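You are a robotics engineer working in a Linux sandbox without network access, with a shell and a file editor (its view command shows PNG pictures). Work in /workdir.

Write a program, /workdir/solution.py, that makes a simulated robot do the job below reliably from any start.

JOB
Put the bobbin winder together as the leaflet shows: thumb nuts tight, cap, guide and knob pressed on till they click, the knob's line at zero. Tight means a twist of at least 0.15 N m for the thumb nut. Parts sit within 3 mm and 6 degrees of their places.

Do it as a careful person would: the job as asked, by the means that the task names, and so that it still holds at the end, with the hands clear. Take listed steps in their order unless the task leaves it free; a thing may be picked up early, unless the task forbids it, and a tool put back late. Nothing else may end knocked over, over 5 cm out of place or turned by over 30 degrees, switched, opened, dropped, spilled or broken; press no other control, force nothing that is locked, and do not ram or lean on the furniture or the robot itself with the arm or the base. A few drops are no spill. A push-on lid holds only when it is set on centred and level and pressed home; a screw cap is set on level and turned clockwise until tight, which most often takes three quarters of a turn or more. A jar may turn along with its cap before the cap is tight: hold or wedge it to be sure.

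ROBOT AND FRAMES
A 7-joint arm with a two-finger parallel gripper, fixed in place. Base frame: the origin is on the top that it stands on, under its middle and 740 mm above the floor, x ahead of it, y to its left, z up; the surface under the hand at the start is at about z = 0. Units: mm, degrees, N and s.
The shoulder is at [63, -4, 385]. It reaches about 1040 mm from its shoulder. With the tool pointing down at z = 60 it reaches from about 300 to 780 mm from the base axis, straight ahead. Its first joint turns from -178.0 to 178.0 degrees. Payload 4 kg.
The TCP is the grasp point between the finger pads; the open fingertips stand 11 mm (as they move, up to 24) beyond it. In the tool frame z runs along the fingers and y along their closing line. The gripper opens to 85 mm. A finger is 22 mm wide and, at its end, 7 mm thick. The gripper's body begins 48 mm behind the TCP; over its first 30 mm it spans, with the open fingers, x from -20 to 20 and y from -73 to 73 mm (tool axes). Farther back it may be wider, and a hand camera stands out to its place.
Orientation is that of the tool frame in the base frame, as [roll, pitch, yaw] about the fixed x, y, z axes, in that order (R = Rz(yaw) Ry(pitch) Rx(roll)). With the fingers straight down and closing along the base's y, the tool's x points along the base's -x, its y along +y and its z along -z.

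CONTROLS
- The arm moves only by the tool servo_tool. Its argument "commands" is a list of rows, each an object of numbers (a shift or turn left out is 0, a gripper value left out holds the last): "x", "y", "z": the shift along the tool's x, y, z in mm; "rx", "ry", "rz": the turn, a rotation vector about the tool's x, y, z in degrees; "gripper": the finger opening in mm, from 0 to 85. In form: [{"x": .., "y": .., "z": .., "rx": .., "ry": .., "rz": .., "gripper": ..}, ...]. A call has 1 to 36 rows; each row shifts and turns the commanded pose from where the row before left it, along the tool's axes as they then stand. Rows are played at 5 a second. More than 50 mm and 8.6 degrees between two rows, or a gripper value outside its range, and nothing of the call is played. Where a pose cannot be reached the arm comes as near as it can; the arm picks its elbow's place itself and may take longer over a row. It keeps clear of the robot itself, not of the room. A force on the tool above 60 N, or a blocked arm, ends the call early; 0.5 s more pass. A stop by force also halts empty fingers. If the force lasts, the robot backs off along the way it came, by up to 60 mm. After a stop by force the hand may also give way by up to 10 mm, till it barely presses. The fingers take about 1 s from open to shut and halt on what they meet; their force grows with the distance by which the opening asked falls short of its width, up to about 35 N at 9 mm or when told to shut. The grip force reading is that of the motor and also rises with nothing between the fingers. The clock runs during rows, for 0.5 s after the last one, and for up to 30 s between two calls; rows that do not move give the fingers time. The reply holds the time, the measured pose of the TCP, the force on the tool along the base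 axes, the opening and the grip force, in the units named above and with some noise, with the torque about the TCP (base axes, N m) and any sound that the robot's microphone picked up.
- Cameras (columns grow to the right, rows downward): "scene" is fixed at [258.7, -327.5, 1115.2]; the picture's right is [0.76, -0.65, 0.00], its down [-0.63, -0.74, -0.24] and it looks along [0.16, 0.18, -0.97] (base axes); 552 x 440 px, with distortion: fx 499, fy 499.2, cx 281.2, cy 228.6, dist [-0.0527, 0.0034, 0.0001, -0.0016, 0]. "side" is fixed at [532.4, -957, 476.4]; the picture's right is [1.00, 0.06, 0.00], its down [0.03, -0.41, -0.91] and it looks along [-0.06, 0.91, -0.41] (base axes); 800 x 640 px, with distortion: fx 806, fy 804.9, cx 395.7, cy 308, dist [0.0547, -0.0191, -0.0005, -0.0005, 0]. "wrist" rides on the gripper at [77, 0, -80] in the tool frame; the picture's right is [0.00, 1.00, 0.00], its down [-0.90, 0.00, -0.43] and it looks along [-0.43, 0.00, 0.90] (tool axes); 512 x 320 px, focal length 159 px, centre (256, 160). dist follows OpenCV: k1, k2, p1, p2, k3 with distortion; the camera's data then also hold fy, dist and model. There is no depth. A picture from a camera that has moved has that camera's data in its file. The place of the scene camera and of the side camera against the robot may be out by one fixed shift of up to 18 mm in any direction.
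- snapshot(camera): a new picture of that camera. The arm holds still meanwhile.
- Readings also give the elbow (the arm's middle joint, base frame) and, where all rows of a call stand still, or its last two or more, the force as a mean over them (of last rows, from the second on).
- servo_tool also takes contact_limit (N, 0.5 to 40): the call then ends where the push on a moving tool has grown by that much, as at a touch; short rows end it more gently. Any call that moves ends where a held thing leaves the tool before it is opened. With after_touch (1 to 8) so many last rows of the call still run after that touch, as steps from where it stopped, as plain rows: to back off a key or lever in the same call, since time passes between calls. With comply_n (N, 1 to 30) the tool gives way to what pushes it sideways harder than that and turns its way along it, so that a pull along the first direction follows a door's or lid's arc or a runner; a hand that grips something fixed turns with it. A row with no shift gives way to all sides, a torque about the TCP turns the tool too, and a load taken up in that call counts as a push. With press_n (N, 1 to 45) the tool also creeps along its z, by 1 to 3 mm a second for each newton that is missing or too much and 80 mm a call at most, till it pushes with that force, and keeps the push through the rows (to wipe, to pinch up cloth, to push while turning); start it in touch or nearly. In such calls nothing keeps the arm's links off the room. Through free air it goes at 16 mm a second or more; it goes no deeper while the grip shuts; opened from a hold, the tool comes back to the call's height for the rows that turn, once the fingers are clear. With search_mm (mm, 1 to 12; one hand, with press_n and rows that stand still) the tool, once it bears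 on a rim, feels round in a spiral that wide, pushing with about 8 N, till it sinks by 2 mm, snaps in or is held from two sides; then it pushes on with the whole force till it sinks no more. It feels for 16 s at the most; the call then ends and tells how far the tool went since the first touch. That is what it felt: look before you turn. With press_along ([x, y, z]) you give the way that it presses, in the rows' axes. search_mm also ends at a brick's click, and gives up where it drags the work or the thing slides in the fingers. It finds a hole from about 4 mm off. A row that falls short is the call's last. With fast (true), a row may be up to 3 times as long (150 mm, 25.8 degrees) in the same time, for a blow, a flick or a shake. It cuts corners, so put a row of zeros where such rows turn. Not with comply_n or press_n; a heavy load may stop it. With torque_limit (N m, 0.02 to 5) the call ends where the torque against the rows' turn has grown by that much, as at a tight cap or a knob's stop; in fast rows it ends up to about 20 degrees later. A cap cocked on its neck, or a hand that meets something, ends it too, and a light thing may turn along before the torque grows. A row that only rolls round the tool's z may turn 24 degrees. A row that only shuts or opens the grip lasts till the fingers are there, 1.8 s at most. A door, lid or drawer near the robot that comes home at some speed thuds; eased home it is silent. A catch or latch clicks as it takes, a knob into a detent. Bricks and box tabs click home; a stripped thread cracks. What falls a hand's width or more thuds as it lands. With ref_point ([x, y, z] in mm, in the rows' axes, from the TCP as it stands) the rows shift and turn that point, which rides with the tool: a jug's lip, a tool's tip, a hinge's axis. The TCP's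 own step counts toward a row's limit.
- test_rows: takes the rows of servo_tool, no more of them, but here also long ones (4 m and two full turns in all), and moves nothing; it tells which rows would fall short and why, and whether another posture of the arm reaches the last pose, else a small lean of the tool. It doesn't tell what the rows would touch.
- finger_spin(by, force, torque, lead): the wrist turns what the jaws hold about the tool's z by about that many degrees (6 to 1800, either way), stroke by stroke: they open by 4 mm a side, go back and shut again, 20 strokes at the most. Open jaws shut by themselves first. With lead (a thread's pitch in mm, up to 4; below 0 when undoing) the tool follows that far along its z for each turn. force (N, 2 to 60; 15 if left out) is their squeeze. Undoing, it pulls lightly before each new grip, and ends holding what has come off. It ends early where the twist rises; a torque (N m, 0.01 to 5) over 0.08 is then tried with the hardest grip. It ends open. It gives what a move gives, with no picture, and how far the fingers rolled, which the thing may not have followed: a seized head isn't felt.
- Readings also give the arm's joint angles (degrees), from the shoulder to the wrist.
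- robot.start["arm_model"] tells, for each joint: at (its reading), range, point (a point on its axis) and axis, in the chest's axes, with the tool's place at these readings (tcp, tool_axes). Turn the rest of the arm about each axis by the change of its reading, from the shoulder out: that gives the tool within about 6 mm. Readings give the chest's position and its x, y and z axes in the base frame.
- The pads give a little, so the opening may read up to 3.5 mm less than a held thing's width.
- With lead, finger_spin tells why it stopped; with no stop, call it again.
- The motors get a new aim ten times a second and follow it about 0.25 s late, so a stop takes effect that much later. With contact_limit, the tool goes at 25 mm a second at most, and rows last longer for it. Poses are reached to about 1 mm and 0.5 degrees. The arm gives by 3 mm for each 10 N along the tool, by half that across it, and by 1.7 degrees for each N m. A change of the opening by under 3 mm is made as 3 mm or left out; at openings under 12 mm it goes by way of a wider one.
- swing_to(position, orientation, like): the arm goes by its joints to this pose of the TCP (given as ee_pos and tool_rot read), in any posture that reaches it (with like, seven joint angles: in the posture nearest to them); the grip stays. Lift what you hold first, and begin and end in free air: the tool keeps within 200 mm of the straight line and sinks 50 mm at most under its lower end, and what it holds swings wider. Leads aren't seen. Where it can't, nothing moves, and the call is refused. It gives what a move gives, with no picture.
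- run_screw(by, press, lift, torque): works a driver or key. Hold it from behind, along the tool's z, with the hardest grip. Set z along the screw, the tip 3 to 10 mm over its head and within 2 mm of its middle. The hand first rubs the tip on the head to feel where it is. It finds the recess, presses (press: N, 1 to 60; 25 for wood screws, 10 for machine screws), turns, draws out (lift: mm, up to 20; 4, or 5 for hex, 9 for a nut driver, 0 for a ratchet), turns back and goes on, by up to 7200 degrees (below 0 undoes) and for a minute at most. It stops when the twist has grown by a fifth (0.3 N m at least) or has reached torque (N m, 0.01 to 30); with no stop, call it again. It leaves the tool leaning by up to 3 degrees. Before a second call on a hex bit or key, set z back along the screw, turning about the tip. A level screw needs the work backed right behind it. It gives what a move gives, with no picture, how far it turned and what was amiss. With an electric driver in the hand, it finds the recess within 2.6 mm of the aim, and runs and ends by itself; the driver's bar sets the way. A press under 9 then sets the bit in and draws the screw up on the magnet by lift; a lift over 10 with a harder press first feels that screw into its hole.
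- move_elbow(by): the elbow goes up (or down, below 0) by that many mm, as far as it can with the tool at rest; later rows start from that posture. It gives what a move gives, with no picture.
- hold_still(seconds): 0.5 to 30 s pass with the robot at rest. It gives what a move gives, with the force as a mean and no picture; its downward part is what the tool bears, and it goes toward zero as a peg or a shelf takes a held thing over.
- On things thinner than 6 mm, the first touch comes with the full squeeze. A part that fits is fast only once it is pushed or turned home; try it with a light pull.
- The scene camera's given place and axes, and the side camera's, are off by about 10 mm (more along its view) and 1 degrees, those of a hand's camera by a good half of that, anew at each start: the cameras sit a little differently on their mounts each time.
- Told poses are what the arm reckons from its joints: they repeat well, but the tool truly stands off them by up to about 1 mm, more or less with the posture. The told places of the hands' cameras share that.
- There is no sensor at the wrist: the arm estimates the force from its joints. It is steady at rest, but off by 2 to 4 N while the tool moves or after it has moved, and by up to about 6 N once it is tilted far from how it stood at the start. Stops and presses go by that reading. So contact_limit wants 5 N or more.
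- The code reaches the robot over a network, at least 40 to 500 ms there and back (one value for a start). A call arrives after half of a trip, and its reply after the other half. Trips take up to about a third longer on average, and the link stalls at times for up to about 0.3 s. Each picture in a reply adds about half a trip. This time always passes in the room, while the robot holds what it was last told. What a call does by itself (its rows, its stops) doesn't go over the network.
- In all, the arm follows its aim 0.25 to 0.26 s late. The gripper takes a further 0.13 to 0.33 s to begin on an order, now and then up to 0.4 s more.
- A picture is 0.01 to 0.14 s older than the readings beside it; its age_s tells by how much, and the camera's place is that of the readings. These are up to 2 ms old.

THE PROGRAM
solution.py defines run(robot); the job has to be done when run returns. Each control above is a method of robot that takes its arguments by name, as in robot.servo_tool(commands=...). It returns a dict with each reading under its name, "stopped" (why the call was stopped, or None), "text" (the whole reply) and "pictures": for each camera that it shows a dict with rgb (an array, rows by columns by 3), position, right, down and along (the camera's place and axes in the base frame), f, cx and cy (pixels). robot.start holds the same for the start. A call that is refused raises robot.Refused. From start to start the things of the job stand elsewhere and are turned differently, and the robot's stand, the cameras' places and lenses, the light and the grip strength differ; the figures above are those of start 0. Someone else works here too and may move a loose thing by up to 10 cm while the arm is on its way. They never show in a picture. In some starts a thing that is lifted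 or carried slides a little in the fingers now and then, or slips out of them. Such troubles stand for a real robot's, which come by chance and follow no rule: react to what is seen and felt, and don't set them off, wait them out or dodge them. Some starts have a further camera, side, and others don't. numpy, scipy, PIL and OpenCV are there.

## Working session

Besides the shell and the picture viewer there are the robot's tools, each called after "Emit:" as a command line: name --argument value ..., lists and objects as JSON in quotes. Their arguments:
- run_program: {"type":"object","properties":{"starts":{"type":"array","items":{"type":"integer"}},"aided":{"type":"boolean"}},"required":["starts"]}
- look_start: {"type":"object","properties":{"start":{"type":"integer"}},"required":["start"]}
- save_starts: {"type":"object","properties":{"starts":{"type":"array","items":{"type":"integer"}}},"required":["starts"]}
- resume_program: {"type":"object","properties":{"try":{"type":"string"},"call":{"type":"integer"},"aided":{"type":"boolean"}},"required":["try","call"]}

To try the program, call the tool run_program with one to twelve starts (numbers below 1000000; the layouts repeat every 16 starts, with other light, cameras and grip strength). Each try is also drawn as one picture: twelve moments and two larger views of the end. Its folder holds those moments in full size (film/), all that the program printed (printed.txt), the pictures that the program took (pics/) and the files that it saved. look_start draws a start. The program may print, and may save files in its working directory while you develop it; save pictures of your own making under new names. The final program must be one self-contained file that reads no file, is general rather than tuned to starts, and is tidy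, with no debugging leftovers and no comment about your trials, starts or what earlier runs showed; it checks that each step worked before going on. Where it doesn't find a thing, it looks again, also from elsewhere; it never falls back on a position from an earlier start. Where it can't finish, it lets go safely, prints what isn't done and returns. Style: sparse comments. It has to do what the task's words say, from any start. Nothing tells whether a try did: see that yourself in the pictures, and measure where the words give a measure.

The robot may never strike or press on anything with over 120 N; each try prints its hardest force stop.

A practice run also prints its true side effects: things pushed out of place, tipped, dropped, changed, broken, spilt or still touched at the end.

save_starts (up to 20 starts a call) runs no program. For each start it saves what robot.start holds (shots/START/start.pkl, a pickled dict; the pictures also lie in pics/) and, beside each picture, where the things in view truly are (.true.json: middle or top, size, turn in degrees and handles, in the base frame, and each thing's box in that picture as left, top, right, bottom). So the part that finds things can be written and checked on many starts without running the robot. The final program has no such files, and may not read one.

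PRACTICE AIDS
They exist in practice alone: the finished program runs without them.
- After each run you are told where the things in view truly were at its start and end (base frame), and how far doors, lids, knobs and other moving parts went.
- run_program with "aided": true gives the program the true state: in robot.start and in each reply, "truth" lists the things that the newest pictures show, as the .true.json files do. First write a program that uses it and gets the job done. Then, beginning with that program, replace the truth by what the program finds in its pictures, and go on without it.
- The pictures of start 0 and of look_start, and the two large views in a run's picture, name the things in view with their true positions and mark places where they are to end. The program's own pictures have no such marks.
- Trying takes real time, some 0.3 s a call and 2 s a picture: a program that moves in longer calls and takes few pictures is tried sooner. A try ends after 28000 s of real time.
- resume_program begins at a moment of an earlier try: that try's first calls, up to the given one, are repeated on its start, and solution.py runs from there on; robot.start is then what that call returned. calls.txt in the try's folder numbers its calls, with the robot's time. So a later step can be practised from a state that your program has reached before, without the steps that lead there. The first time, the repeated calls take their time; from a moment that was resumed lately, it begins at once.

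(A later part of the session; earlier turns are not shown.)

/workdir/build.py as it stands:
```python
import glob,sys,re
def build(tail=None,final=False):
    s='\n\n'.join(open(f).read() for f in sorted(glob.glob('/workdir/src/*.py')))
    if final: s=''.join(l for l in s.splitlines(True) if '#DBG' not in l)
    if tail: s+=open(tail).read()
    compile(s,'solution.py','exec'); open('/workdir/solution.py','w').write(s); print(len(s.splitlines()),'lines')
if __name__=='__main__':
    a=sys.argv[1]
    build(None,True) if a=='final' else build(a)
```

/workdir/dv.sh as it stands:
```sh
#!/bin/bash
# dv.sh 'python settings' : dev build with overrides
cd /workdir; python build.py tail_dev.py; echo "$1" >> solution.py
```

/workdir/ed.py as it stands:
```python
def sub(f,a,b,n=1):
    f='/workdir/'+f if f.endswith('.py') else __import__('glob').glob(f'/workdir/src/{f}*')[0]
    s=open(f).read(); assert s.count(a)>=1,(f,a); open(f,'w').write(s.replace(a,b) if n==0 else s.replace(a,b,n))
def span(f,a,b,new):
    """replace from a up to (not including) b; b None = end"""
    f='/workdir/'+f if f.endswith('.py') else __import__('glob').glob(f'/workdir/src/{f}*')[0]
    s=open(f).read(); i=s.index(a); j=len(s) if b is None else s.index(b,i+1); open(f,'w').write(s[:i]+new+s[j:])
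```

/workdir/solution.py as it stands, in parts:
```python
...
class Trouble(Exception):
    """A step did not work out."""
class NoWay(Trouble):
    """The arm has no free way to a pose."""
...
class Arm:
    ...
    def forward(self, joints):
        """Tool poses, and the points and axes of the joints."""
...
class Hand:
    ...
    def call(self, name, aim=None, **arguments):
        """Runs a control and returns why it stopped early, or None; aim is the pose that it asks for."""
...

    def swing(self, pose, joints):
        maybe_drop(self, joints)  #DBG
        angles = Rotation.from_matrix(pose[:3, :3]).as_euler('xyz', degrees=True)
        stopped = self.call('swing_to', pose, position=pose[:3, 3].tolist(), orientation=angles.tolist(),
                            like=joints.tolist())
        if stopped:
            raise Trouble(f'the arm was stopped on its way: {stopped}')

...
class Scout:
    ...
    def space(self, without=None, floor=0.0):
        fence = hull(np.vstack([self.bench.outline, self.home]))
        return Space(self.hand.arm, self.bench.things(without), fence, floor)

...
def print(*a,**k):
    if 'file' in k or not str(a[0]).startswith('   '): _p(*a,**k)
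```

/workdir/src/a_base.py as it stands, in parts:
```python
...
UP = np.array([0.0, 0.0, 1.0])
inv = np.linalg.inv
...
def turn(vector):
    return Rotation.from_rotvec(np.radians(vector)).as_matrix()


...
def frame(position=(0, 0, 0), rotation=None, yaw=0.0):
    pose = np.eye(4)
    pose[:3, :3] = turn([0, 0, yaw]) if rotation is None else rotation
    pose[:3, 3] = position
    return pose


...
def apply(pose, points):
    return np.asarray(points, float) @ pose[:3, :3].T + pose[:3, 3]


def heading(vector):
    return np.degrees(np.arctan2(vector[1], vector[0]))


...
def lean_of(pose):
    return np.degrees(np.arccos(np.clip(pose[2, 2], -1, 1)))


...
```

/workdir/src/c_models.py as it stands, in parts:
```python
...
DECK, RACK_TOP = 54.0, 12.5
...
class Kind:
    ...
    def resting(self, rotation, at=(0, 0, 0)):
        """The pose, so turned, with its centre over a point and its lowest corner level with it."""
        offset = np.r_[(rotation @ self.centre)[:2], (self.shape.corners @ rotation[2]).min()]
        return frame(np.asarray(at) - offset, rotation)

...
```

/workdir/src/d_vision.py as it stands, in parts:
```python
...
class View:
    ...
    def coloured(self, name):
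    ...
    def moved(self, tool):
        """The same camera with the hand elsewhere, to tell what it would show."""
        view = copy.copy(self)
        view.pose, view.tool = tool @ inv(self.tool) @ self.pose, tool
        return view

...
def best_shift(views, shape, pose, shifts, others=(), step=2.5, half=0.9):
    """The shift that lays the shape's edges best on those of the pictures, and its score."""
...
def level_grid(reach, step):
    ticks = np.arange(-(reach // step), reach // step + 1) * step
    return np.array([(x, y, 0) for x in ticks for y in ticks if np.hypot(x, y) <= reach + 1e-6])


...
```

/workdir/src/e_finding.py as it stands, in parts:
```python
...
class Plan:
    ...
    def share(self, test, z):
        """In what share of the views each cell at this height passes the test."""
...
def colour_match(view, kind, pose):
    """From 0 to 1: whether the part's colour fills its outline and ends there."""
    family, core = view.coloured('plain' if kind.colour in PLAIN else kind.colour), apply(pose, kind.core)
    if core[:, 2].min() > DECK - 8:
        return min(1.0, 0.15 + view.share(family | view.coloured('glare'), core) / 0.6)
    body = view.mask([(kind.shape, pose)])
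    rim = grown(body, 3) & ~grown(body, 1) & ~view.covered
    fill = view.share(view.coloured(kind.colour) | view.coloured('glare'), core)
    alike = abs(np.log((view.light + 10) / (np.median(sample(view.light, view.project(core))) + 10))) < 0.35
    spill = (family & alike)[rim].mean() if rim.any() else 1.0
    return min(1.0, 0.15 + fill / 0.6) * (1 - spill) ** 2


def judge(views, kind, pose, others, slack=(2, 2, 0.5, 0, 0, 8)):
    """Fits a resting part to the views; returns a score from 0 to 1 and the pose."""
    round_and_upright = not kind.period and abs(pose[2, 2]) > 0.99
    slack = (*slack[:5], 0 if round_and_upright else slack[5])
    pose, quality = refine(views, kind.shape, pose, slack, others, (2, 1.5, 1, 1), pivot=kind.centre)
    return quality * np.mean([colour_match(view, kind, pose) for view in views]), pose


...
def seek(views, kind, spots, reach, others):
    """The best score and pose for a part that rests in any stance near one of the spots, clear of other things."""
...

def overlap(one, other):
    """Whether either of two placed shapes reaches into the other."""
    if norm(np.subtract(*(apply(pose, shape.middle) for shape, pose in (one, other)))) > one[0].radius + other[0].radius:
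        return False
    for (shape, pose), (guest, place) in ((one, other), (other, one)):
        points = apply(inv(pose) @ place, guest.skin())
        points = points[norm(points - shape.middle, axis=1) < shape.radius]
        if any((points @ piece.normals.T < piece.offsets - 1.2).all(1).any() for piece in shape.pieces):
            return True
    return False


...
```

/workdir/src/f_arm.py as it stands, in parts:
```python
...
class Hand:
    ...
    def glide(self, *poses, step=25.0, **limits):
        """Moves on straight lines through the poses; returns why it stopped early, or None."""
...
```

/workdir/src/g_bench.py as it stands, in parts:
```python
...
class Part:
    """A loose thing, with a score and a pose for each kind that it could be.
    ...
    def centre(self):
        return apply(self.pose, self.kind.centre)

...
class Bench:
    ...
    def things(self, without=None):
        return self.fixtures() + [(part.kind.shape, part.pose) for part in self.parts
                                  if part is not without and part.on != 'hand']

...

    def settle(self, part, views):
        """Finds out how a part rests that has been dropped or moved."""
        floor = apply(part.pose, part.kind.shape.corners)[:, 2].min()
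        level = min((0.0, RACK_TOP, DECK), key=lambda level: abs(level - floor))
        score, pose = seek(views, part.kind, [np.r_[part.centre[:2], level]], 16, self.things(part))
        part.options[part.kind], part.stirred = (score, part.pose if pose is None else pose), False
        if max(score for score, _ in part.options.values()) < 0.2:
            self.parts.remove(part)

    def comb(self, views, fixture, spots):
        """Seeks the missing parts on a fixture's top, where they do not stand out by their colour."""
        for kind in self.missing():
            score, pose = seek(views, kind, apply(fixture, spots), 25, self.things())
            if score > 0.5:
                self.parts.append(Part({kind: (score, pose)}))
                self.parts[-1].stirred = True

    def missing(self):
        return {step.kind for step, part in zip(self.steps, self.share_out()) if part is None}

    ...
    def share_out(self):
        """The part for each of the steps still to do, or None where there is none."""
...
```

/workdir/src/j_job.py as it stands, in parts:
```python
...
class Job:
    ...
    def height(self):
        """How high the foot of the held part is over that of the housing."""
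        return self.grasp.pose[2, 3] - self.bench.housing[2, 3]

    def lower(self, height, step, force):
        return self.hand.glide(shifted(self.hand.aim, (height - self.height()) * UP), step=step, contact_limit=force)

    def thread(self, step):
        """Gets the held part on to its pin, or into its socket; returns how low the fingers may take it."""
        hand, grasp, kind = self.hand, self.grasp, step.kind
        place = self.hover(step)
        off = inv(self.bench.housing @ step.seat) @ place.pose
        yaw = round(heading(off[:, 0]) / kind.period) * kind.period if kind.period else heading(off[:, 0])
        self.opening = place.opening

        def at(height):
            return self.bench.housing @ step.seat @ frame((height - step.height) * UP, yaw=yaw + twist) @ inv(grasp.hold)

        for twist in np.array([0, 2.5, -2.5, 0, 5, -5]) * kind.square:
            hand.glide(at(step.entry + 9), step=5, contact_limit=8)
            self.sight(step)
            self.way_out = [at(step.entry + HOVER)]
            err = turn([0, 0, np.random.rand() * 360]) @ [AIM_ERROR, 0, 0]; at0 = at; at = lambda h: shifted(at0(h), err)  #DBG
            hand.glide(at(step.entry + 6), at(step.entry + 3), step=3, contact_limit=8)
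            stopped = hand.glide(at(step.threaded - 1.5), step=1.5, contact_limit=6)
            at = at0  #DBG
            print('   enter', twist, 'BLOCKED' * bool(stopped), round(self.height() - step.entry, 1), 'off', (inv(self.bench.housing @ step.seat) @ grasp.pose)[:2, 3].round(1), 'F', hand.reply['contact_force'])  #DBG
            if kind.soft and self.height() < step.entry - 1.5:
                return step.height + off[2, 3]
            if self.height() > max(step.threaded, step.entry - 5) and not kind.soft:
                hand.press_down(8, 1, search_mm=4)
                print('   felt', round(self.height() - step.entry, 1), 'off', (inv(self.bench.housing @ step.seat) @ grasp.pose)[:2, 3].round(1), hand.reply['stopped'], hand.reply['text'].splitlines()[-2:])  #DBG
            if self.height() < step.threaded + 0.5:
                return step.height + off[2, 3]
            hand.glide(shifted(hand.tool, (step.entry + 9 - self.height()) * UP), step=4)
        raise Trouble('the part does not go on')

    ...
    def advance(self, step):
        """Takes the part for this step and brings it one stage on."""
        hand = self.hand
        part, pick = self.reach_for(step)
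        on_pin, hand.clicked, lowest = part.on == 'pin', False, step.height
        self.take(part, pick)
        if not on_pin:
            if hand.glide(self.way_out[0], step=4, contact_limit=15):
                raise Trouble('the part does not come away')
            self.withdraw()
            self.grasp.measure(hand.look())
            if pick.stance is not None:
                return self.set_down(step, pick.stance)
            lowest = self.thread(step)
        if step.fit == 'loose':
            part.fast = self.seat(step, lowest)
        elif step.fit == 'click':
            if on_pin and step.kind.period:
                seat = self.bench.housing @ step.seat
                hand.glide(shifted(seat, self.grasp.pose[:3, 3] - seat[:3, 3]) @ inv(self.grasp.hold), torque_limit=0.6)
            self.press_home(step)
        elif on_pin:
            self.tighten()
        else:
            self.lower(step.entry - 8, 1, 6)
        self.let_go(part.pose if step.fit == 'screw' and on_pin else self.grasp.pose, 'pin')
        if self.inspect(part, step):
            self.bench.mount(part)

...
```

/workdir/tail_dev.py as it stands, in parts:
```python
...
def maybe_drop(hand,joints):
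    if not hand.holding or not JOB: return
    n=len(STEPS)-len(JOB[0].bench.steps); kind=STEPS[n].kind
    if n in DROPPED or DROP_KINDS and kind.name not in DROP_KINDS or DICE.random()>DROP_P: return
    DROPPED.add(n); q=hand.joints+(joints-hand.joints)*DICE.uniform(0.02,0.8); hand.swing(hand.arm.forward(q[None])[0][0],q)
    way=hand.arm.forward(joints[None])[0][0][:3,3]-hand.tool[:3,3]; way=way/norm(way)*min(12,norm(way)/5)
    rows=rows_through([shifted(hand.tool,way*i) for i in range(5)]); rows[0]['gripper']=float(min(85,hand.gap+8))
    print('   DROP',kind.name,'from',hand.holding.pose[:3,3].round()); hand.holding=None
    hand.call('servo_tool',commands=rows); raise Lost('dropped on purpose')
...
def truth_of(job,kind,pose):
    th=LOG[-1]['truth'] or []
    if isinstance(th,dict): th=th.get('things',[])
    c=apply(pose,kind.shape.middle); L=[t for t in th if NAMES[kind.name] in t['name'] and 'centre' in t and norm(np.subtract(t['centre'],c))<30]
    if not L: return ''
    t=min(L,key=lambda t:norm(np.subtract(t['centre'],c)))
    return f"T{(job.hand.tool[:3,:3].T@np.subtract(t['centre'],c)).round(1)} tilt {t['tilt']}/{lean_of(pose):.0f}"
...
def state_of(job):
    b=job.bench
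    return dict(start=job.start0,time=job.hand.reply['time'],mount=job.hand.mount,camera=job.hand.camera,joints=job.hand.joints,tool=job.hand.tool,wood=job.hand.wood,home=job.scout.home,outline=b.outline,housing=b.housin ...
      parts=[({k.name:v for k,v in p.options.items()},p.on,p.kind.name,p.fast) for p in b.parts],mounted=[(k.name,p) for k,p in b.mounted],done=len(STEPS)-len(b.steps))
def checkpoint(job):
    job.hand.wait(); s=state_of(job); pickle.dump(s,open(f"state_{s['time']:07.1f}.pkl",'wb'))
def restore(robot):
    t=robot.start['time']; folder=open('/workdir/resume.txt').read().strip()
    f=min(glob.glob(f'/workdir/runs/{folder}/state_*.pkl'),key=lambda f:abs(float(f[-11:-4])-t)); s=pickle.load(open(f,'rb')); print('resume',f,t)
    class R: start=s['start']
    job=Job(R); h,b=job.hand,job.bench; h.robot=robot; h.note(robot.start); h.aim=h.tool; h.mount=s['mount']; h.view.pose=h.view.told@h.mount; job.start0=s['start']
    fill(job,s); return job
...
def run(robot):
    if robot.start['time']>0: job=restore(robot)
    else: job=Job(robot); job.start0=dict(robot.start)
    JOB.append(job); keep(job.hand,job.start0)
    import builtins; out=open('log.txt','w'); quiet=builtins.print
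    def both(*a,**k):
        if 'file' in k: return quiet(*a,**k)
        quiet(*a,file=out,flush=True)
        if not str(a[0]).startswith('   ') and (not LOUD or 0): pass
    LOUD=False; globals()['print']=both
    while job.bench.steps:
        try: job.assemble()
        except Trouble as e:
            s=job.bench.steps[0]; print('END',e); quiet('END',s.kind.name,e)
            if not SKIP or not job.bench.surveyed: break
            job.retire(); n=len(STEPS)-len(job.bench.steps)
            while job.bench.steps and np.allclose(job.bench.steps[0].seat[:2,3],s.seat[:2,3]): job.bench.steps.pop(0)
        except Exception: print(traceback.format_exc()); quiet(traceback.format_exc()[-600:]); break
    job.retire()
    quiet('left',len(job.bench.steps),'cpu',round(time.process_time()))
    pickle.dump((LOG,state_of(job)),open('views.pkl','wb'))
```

View /workdir/v/show.png

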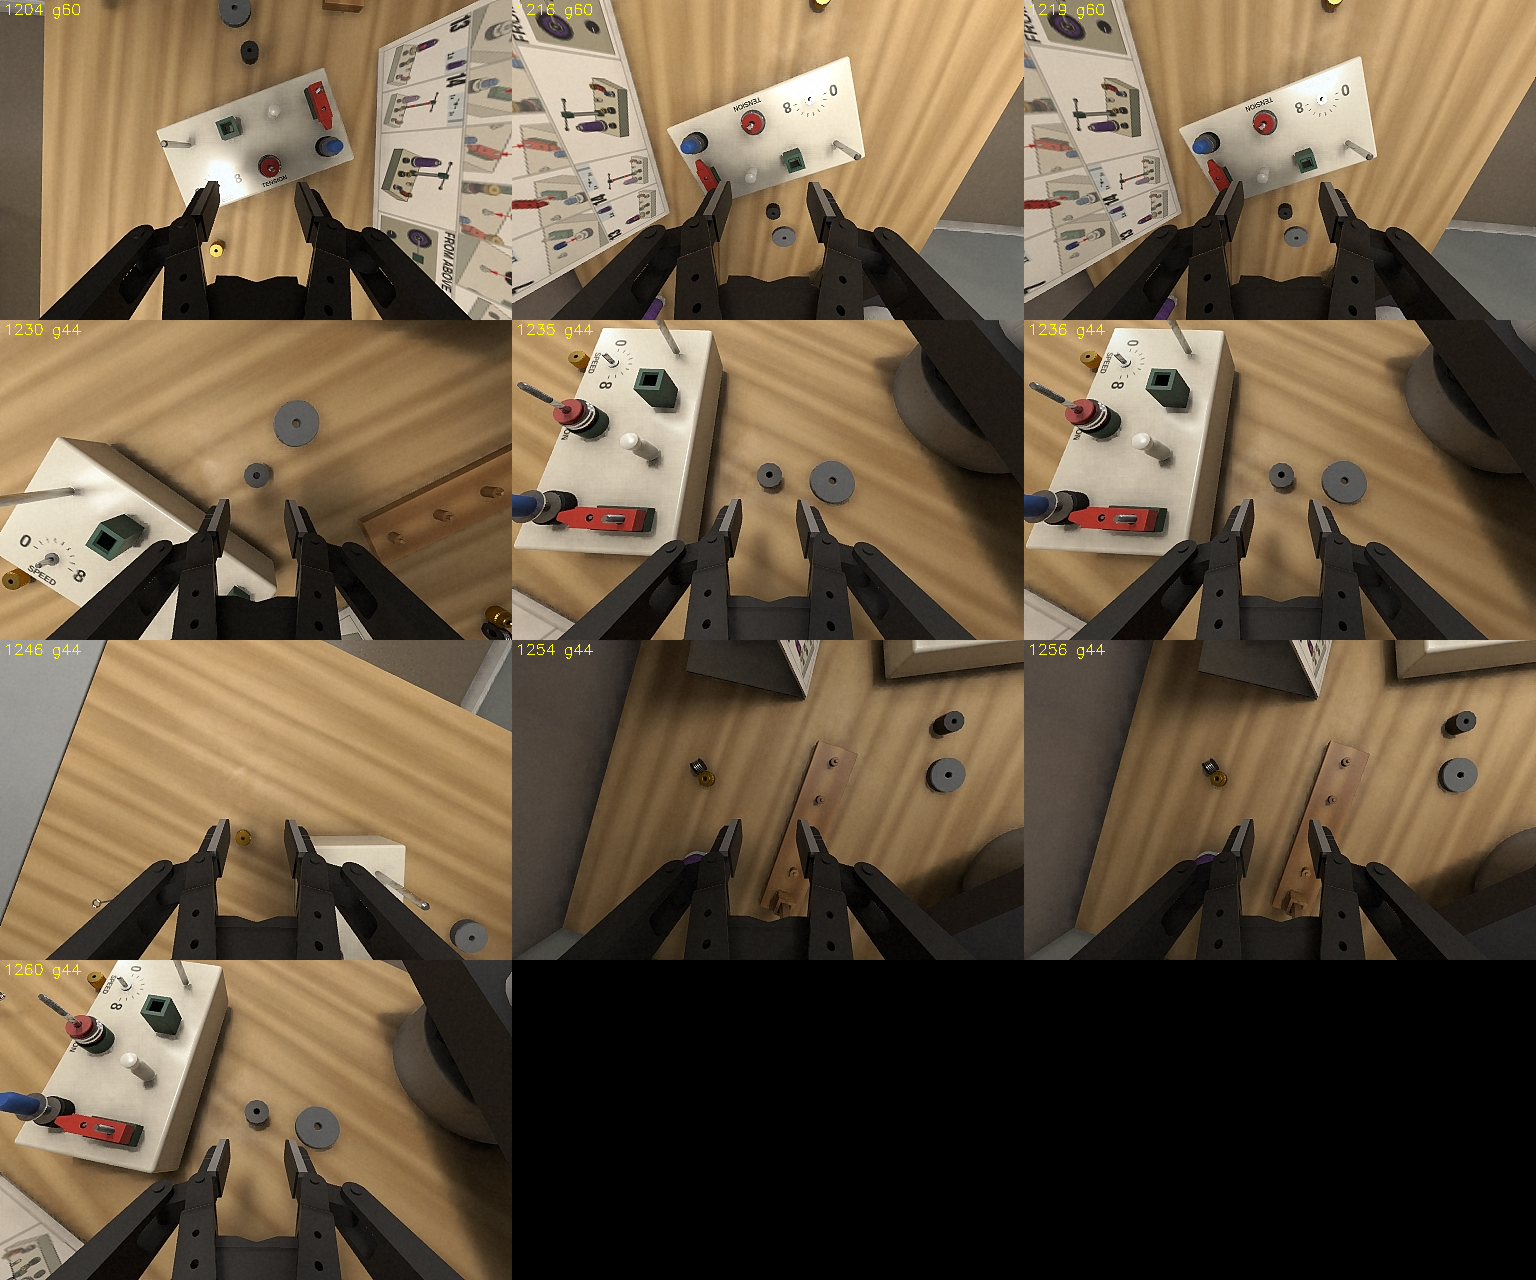

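```bash
cd /workdir && grep -n "refused" runs/017_start12/log.txt | head -8 | cut -c1-200; grep -c refused runs/01[67]*/log.txt | tr '\n' ' '; grep -i "refus" runs/017_start12/calls.txt | cut -c1-420 | sed -n '1,3p;20,21p'
```

```text
198:   refused [  39.7   11.8  -20.9  122.1 -109.4  -18.9   91.3] [ 19.   9. -11. 119. -62.   7. 110.] [ -2.  37.   0. 115. -16.  34. 131.]
199:   refused [  39.7   11.8  -20.9  122.1 -109.4  -18.9   91.3] [ 19.   9. -10. 119. -63.   7. 111.] [ -2.  37.   0. 115. -16.  34. 131.]
200:   refused [  39.7   11.8  -20.9  122.1 -109.4  -18.9   91.3] [ 19.  16. -10. 114. -60.  20. 107.] [ -2.  37.   0. 115. -16.  34. 131.]
201:   refused [  39.7   11.8  -20.9  122.1 -109.4  -18.9   91.3] [ 19.  17. -10. 112. -60.  21. 107.] [ -2.  37.   0. 115. -16.  34. 131.]
202:   refused [  39.7   11.8  -20.9  122.1 -109.4  -18.9   91.3] [ 31.  17. -14. 119. -68.   2.  21.] [  14.   36.    0.  116.   17.   32. -124.]
203:   refused [  39.7   11.8  -20.9  122.1 -109.4  -18.9   91.3] [ 31.  15. -14. 120. -67.  -2.  20.] [  14.   36.    0.  116.   17.   32. -124.]
204:   refused [  38.7   -3.2  -21.8  122.  -110.1  -18.8   92.1] [ 31.  10. -15. 120. -68.  -2.  20.] [  14.   36.    0.  116.   17.   32. -124.]
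205:   refused [  38.7   -3.2  -21.8  122.  -110.1  -18.8   92.1] [ 31.   4. -15. 117. -70.   7.  23.] [  14.   36.    0.  116.   17.   32. -124.]
runs/016_start0/log.txt:14 runs/016_start1/log.txt:0 runs/016_start10/log.txt:4 runs/016_start11/log.txt:0 runs/016_start12/log.txt:0 runs/016_start13/log.txt:0 runs/016_start14/log.txt:0 runs/016_start2/log.txt:0 runs/016_start4/log.txt:6 runs/016_start5/log.txt:0 runs/016_start6/log.txt:1 runs/016_start7/log.txt:8 runs/017_start10/log.txt:2 runs/017_start11/log.txt:3 runs/017_start12/log.txt:64 runs/017_start15/log.txt:3 runs/017_start5/log.txt:7 runs/017_start6/log.txt:17 runs/017_start7/log.txt:2 runs/017_start9/log.txt:0 
```

```bash
cd /workdir && grep -h refused runs/01[67]*/log.txt | sed 's/ \+/ /g' | awk -F'[][]' '{print $2 "|" $4}' | sed 's/\.[0-9]*//g' | awk -F'|' '!s[$1]++' | head -40; sed -n 1,400p runs/017_start12/calls.txt | grep -n -i "swing" | sed -n 1,2p | cut -c1-300; tail -2 runs/017_start12/calls.txt | cut -c1-200
```

```text
-20 -1 9 118 -7 70 34|-78 -13 0 130 0 72 0
-29 -2 0 115 -7 74 33|-78 -13 0 130 0 72 0
-30 -6 -1 118 -7 70 34|-78 -13 0 130 0 72 0
-28 -3 0 111 -6 78 31|-78 -13 0 130 0 72 0
 87 35 1 120 40 33 -133| 87 25 1 117 31 44 -121
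 45 23 -33 129 -100 -15 94| 23 18 -31 128 -50 -1 112
 34 -0 0 84 -60 -6 78| 35 -0 0 85 -5 9 113
-27 51 -30 138 50 38 138|-11 37 -0 133 28 38 1
-27 36 -31 139 50 38 138|-11 37 -0 134 29 38 0
-11 29 0 133 28 38 2| 4 37 30 129 7 37 -136
-29 31 -16 130 34 -1 84|-56 33 0 141 89 -39 15 
-31 24 -18 130 35 -1 84 |-56 18 0 141 89 -39 15 
 8 59 -31 118 -2 35 135| -4 14 0 128 -43 -3 40
 80 1 -4 128 0 44 -0| 84 16 0 128 0 44 0
 38 -0 29 138 34 39 -134| 84 16 0 128 0 44 0
 48 10 1 129 13 49 -62 | 84 16 0 128 0 44 0
 85 8 1 121 -0 60 1 | 84 16 0 128 0 44 0
 46 26 -0 99 -27 59 113| 80 19 0 129 -33 41 129
 46 31 -2 88 -26 57 112| 80 19 0 129 -33 41 129
 45 38 -3 84 -25 61 109| 80 19 0 129 -33 41 129
 44 20 -1 100 -27 64 112| 80 19 0 129 -33 41 129
-27 51 -30 138 50 38 139|-11 37 -0 134 29 38 1
-27 36 -30 138 50 38 139|-11 37 -0 134 29 38 1
 65 27 -32 130 -105 -15 -29| 42 29 -16 123 -51 15 -10
 81 35 -1 121 -18 40 -22| 82 17 -1 112 -13 68 -32
 39 11 -20 122 -109 -18 91| 19 9 -11 119 -62 7 110
 38 -3 -21 122 -110 -18 92| 31 10 -15 120 -68 -2 20
 62 58 -30 92 -6 85 145|32 49 0 83 13 93 13
 31 19 -2 110 1 41 -0| 84 17 0 128 0 45 0
 31 13 -2 103 0 54 -0| 84 17 0 128 0 45 0
 81 2 -3 128 0 44 -0| 84 17 0 128 0 45 0
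 79 -3 -4 118 0 60 0| 84 17 0 128 0 45 0
 54 17 -0 128 0 44 0| 84 17 0 128 0 45 0
 80 1 -4 128 0 44 0| 84 17 0 128 0 45 0
 85 8 1 121 -0 60 0| 84 17 0 128 0 45 0
 83 -6 0 121 -0 60 1| 84 17 0 128 0 45 0
 69 1 -15 128 1 44 -0| 85 16 0 129 0 45 0
 85 7 0 122 0 60 0| 85 16 0 129 0 45 0
 83 -7 -0 122 -0 60 0| 85 16 0 129 0 45 0
 38 9 0 105 -81 -19 40| 11 12 0 94 -41 35 18
2:2 2.6 s swing_to
3:3 5.7 s swing_to
2063 3985.4 s servo_tool
2064 3988.4 s servo_tool
```

```bash
cd /workdir && awk '$2>866 && $2<874' runs/017_start12/calls.txt | head; cat > x_ref.py <<'EOF'
def run(robot):
    job=restore(robot); JOB.append(job); hand=job.hand; print(hand.joints)
    def go(q):
        q=np.array(q,float); p=hand.arm.forward(q[None])[0][0]
        try: hand.swing(p,q); print('ok',q,hand.joints); return True
        except robot.Refused as e: print('REF',q,p[:3,3].round(),str(e)[:300]); return False
    home=hand.joints.copy()
    for q in ([19,9,-11,119,-62,7,110],[19,9,-11,119,-62,20,110],[39,12,-21,122,-109,20,91],[39,12,-21,122,-70,-19,91],[-2,37,0,115,-16,34,131],[39,12,-21,122,-109,-45,91]):
        if go(q): go(home)
    for q in ([45,26,0,99,-27,59,113],[80,19,0,129,-33,41,129],[80,1,-4,128,0,44,0],[84,16,0,128,0,44,0]): go(q)
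EOF
python build.py tail_dev.py; cat x_ref.py >> solution.py; echo 017_start12 > resume.txt
```

```text
553 868.7 s swing_to
554 872.7 s swing_to
2236 lines
```

Emit:
resume_program --try "017_start12" --call 553 --aided true

```text
start 12: the program ran to its end; ended at 884 s after 13 calls; force stops 0; side effects: bw nut0 is still touched; picture: runs/019_start12/film.png
truly, at the start (base frame, mm): winder housing middle [438.0, -64.0, 58.0], turned 71.0 degrees; tension base middle [446.0, 364.0, 5.0], turned -159.0 degrees; felt washer middle [251.0, 294.0, 26.0], turned -45.0 degrees; tension disc middle [208.0, 336.0, 26.0], turned -45.0 degrees; tension disc middle [293.0, 251.0, 26.0], turned -45.0 degrees; felt washer middle [336.0, 209.0, 26.0], turned -45.0 degrees; tension spring middle [188.0, 195.0, 8.0], turned -97.0 degrees; stop lever middle [626.0, -135.0, 5.0], turned -99.0 degrees; drive collar middle [585.0, -382.0, 5.0], turned 91.0 degrees; empty bobbin middle [324.0, -259.0, 6.0], turned 9.0 degrees; felt pad middle [240.0, 54.0, 5.0], turned -41.0 degrees; cone holder middle [83.0, 379.0, 21.0], turned 146.0 degrees; quilting thread cone middle [278.0, 478.0, 50.0], turned -75.0 degrees; square mast middle [173.0, 371.0, 89.0], turned -45.0 degrees; eyelet bar middle [724.0, -211.0, 14.0], turned -9.0 degrees; thumb nut middle [130.0, 297.0, 7.0], turned 25.0 degrees
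truly, at the end (base frame, mm): winder housing middle [438.0, -64.0, 58.0], turned 71.0 degrees; tension base middle [474.0, -68.0, 59.0], turned 160.0 degrees; felt washer middle [475.0, -69.0, 74.0], turned -110.0 degrees; tension disc middle [474.0, -69.0, 71.0], turned -50.0 degrees; tension disc middle [473.0, -69.0, 68.0], turned -95.0 degrees; felt washer middle [473.0, -69.0, 65.0], turned -80.0 degrees; tension spring middle [420.0, 397.0, 9.0], turned -159.0 degrees; stop lever middle [456.0, 36.0, 69.0], turned -20.0 degrees; drive collar middle [504.0, 12.0, 59.0], turned 11.0 degrees; empty bobbin middle [504.0, 12.0, 70.0], turned 49.0 degrees; felt pad middle [240.0, 54.0, 5.0], turned -41.0 degrees; cone holder middle [83.0, 379.0, 21.0], turned 146.0 degrees; quilting thread cone middle [278.0, 478.0, 50.0], turned -75.0 degrees; square mast middle [173.0, 371.0, 89.0], turned -45.0 degrees; eyelet bar middle [724.0, -211.0, 14.0], turned -9.0 degrees; thumb nut middle [396.0, 395.0, 334.0], turned -69.0 degrees
resume /workdir/runs/017_start12/state_00840.4.pkl 868.7
[  39.7   11.8  -20.9  122.1 -109.4  -18.9   91.3]
REF [ 19.   9. -11. 119. -62.   7. 110.] [513. 300. 407.] it found no way there; nothing moved
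REF [ 19.   9. -11. 119. -62.  20. 110.] [455. 336. 393.] it found no way there; nothing moved
ok [  39.   12.  -21.  122. -109.   20.   91.] [  38.9   11.9  -21.2  122.  -109.    19.9   91. ]
ok [  39.7   11.8  -20.9  122.1 -109.4  -18.9   91.3] [  39.2   11.9  -21.7  122.  -109.2  -19.3   91.1]
ok [ 39.  12. -21. 122. -70. -19.  91.] [ 38.   12.2 -22.3 122.2 -69.  -19.5  89.9]
ok [  39.7   11.8  -20.9  122.1 -109.4  -18.9   91.3] [  37.7   12.   -23.2  122.3 -107.9  -19.2   89.9]
REF [ -2.  37.   0. 115. -16.  34. 131.] [436.  36. 139.] it found no way there; nothing moved
ok [  39.   12.  -21.  122. -109.  -45.   91.] [  39.5   12.   -20.4  122.  -109.   -44.9   91.1]
ok [  39.7   11.8  -20.9  122.1 -109.4  -18.9   91.3] [  36.4   12.1  -24.9  121.9 -108.7  -19.7   90.8]
REF [ 45.  26.   0.  99. -27.  59. 113.] [283. 395. 298.] it found no way there; nothing moved
REF [ 80.  19.   0. 129. -33.  41. 129.] [ -1. 298. 228.] it found no way there; nothing moved
REF [ 80.   1.  -4. 128.   0.  44.   0.] [ 89. 287. 301.] it found no way there; nothing moved
REF [ 84.  16.   0. 128.   0.  44.   0.] [ 85. 256. 228.] it found no way there; nothing moved
```

```bash
cd /workdir && cat > /tmp/e.py <<'EOF'
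from ed import *
span('f','    def swing(self',None,'''    def swing(self, joints, pose=None, splits=2):
        """Goes to a posture; a swing that is refused is tried in halves."""
        maybe_drop(self, joints)  #DBG
        pose = self.arm.forward(joints[None])[0][0] if pose is None else pose
        angles = Rotation.from_matrix(pose[:3, :3]).as_euler('xyz', degrees=True)
        try:
            stopped = self.call('swing_to', pose, position=pose[:3, 3].tolist(), orientation=angles.tolist(),
                                like=joints.tolist())
        except self.robot.Refused:
            print('   refused', self.joints.round(), joints.round(), splits)  #DBG
            if not splits or abs(joints - self.joints).max() < 20:
                raise
            self.swing((self.joints + joints) / 2, None, splits - 1)
            return self.swing(joints, pose, splits - 1)
        if stopped:
            raise Trouble(f'the arm was stopped on its way: {stopped}')

    def travel(self, pose, joints, space, load=None, berths=(28, 14, 4)):
        """Swings to the pose by a free route."""
        for refusals in range(3):
            routes = space.routes(np.array([self.joints, joints]), self.gap, load, berths)
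            route = next(itertools.islice(routes, refusals, None), None)
            if route is None:
                break
            try:
                for stop in route[1:]:
                    legs = int(abs(stop - self.joints)[:6].max() / 60) + 1
                    for leg in np.linspace(self.joints, stop, legs + 1)[1:]:
                        self.swing(leg, pose if np.allclose(leg, joints) else None)
                return
            except self.robot.Refused:
                continue
        raise NoWay('no free way there')
''')
sub('tail_dev.py','hand.swing(hand.arm.forward(q[None])[0][0],q)','hand.swing(q)')
EOF
python /tmp/e.py; cat > x_ref.py <<'EOF'
def run(robot):
    job=restore(robot); JOB.append(job); hand=job.hand; print(hand.joints)
    def go(q):
        q=np.array(q,float)
        try: hand.swing(q); print('ok',q,hand.joints); return True
        except robot.Refused as e: print('REF',q,hand.joints); return False
    for q in ([19,9,-11,119,-62,7,110],[-2,37,0,115,-16,34,131],[-2,17,0,115,-16,34,131],[-27,31,-30,138,50,38,138],[-11,17,0,133,28,38,1],[4,17,30,129,7,37,-136]): go(q)
EOF
python build.py tail_dev.py; cat x_ref.py >> solution.py
```

```text
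2244 lines
```

Emit:
resume_program --try "017_start12" --call 553 --aided true

```text
start 12: the program ran to its end; ended at 898 s after 8 calls; force stops 0; side effects: bw nut0 is still touched; picture: runs/020_start12/film.png
truly, at the start (base frame, mm): winder housing middle [438.0, -64.0, 58.0], turned 71.0 degrees; tension base middle [446.0, 364.0, 5.0], turned -159.0 degrees; felt washer middle [251.0, 294.0, 26.0], turned -45.0 degrees; tension disc middle [208.0, 336.0, 26.0], turned -45.0 degrees; tension disc middle [293.0, 251.0, 26.0], turned -45.0 degrees; felt washer middle [336.0, 209.0, 26.0], turned -45.0 degrees; tension spring middle [188.0, 195.0, 8.0], turned -97.0 degrees; stop lever middle [626.0, -135.0, 5.0], turned -99.0 degrees; drive collar middle [585.0, -382.0, 5.0], turned 91.0 degrees; empty bobbin middle [324.0, -259.0, 6.0], turned 9.0 degrees; felt pad middle [240.0, 54.0, 5.0], turned -41.0 degrees; cone holder middle [83.0, 379.0, 21.0], turned 146.0 degrees; quilting thread cone middle [278.0, 478.0, 50.0], turned -75.0 degrees; square mast middle [173.0, 371.0, 89.0], turned -45.0 degrees; eyelet bar middle [724.0, -211.0, 14.0], turned -9.0 degrees; thumb nut middle [130.0, 297.0, 7.0], turned 25.0 degrees
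truly, at the end (base frame, mm): winder housing middle [438.0, -64.0, 58.0], turned 71.0 degrees; tension base middle [474.0, -68.0, 59.0], turned 160.0 degrees; felt washer middle [475.0, -69.0, 74.0], turned -110.0 degrees; tension disc middle [474.0, -69.0, 71.0], turned -50.0 degrees; tension disc middle [473.0, -69.0, 68.0], turned -95.0 degrees; felt washer middle [473.0, -69.0, 65.0], turned -80.0 degrees; tension spring middle [420.0, 397.0, 9.0], turned -159.0 degrees; stop lever middle [456.0, 36.0, 69.0], turned -20.0 degrees; drive collar middle [504.0, 12.0, 59.0], turned 11.0 degrees; empty bobbin middle [504.0, 12.0, 70.0], turned 49.0 degrees; felt pad middle [240.0, 54.0, 5.0], turned -41.0 degrees; cone holder middle [83.0, 379.0, 21.0], turned 146.0 degrees; quilting thread cone middle [278.0, 478.0, 50.0], turned -75.0 degrees; square mast middle [173.0, 371.0, 89.0], turned -45.0 degrees; eyelet bar middle [724.0, -211.0, 14.0], turned -9.0 degrees; thumb nut middle [310.0, -166.0, 208.0], turned 101.0 degrees
resume /workdir/runs/017_start12/state_00840.4.pkl 868.7
[  39.7   11.8  -20.9  122.1 -109.4  -18.9   91.3]
   refused [  40.   12.  -21.  122. -109.  -19.   91.] [ 19.   9. -11. 119. -62.   7. 110.] 2
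ok [ 19.   9. -11. 119. -62.   7. 110.] [ 17.8   9.1 -12.4 118.9 -60.1   6.9 108.2]
ok [ -2.  37.   0. 115. -16.  34. 131.] [ -1.8  37.    0.2 115.  -16.3  34.1 131.2]
ok [ -2.  17.   0. 115. -16.  34. 131.] [ -1.7  17.    0.3 114.9 -16.3  34.2 131.1]
ok [-27.  31. -30. 138.  50.  38. 138.] [-27.3  31.2 -30.6 137.8  50.1  38.5 137.5]
ok [-11.  17.   0. 133.  28.  38.   1.] [-10.7  16.9   0.5 133.2  28.   37.5   1.2]
ok [   4.   17.   30.  129.    7.   37. -136.] [   4.6   17.1   30.9  129.2    6.1   36.7 -134.7]
```

```bash
cd /workdir && cat > /tmp/e.py <<'EOF'
from ed import *
sub('e','''    fill = view.share(view.coloured(kind.colour) | view.coloured('glare'), core)
''','''    fill = view.share(view.coloured(kind.colour) | view.coloured('glare'), core)
    if kind.colour == 'black':
        # Sheen turns black to grey.
        fill = max(fill, 0.35 * view.share(family, core))
''')
sub('e','def overlap(one','''def seek_leaning(views, kind, spot, reach, others):
    """The best score and pose for a part that rests against something."""
    step, shifts = 7 if kind.shape.radius > 50 else 15, level_grid(reach, 2)
    poses = [kind.resting(turn([0, 0, yaw]) @ turn([lean, 0, 0]), spot)
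             for lean in range(step, 90 if kind.flips else 180, step) for yaw in range(0, 360, step)]
    guesses = sorted((best_shift(views, kind.shape, pose, shifts, others, 4, 1.3) for pose in poses), key=lambda guess: -guess[1])
    fits = [judge(views, kind, pose, others, (2, 2, 3, 6, 6, 6)) for pose, _ in guesses[:8]]
    print('   leaning', [(round(float(f[0]), 2), int(lean_of(f[1]))) for f in fits[:4]])  #DBG
    return max(fits, key=lambda fit: fit[0])


def overlap(one''')
span('g','    def settle','    def comb','''    def settle(self, part, views):
        """Finds out how a part rests that has been dropped or moved."""
        kind, others = part.kind, self.things(part)
        floor = apply(part.pose, kind.shape.corners)[:, 2].min()
        spot = np.r_[part.centre[:2], min((0.0, RACK_TOP, DECK), key=lambda level: abs(level - floor))]
        score, pose = seek(views, kind, [spot], 16, others)
        if score < 0.55:
            leaning = seek_leaning(views, kind, spot, 22, others)
            score, pose = leaning if leaning[0] > max(score + 0.12, 0.4) else (score, pose)
        print('   settled', round(score, 2), pose is not None and truth_of(JOB[0], kind, pose), len(views))  #DBG
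        part.options[kind], part.stirred = (score, part.pose if pose is None else pose), False
        if score < 0.3:
            del part.options[kind]
            if max([score for score, _ in part.options.values()] + [0]) < 0.4:
                self.parts.remove(part)
            else:
                part.kind = Part(part.options).kind

''')
span('j','        off = inv(self.bench.housing @ step.seat) @ place.pose','        for twist in','''        lowest = step.height + (inv(self.bench.housing @ step.seat) @ place.pose)[2, 3]
        self.opening = place.opening

        def at(height):
            return self.in_line(step, place.pose, height) @ frame(yaw=twist) @ inv(grasp.hold)

''')
sub('j','return step.height + off[2, 3]','return lowest',0)
sub('j','    def lower(self','''    def in_line(self, step, pose, height):
        """The pose on the step's pin, at this height, that is turned most like the given one."""
        seat, period = self.bench.housing @ step.seat, step.kind.period
        yaw = heading((inv(seat) @ pose)[:, 0])
        return seat @ frame((height - step.height) * UP, yaw=round(yaw / period) * period if period else yaw)

    def lower(self''')
sub('j','''            lowest = self.thread(step)
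        if step.fit''','''            lowest = self.thread(step)
        elif step.fit != 'screw':
            hand.glide(self.in_line(step, self.grasp.pose, self.height()) @ inv(self.grasp.hold), torque_limit=0.6)
        if step.fit''')
span('j','            if on_pin and step.kind.period','            self.press_home','')
sub('tail_dev.py','''            while job.bench.steps and np.allclose(job.bench.steps[0].seat[:2,3],s.seat[:2,3]): job.bench.steps.pop(0)
''','''            b=job.bench
            while b.steps and np.allclose(b.steps[0].seat[:2,3],s.seat[:2,3]):
                p=b.share_out()[0]; b.steps.pop(0)
                if p: b.parts.remove(p); b.mounted.append((p.kind,inv(b.housing)@p.pose))
''')
EOF
python /tmp/e.py; ./dv.sh 'DROP_P=0.25'
```

```text
2274 lines
```

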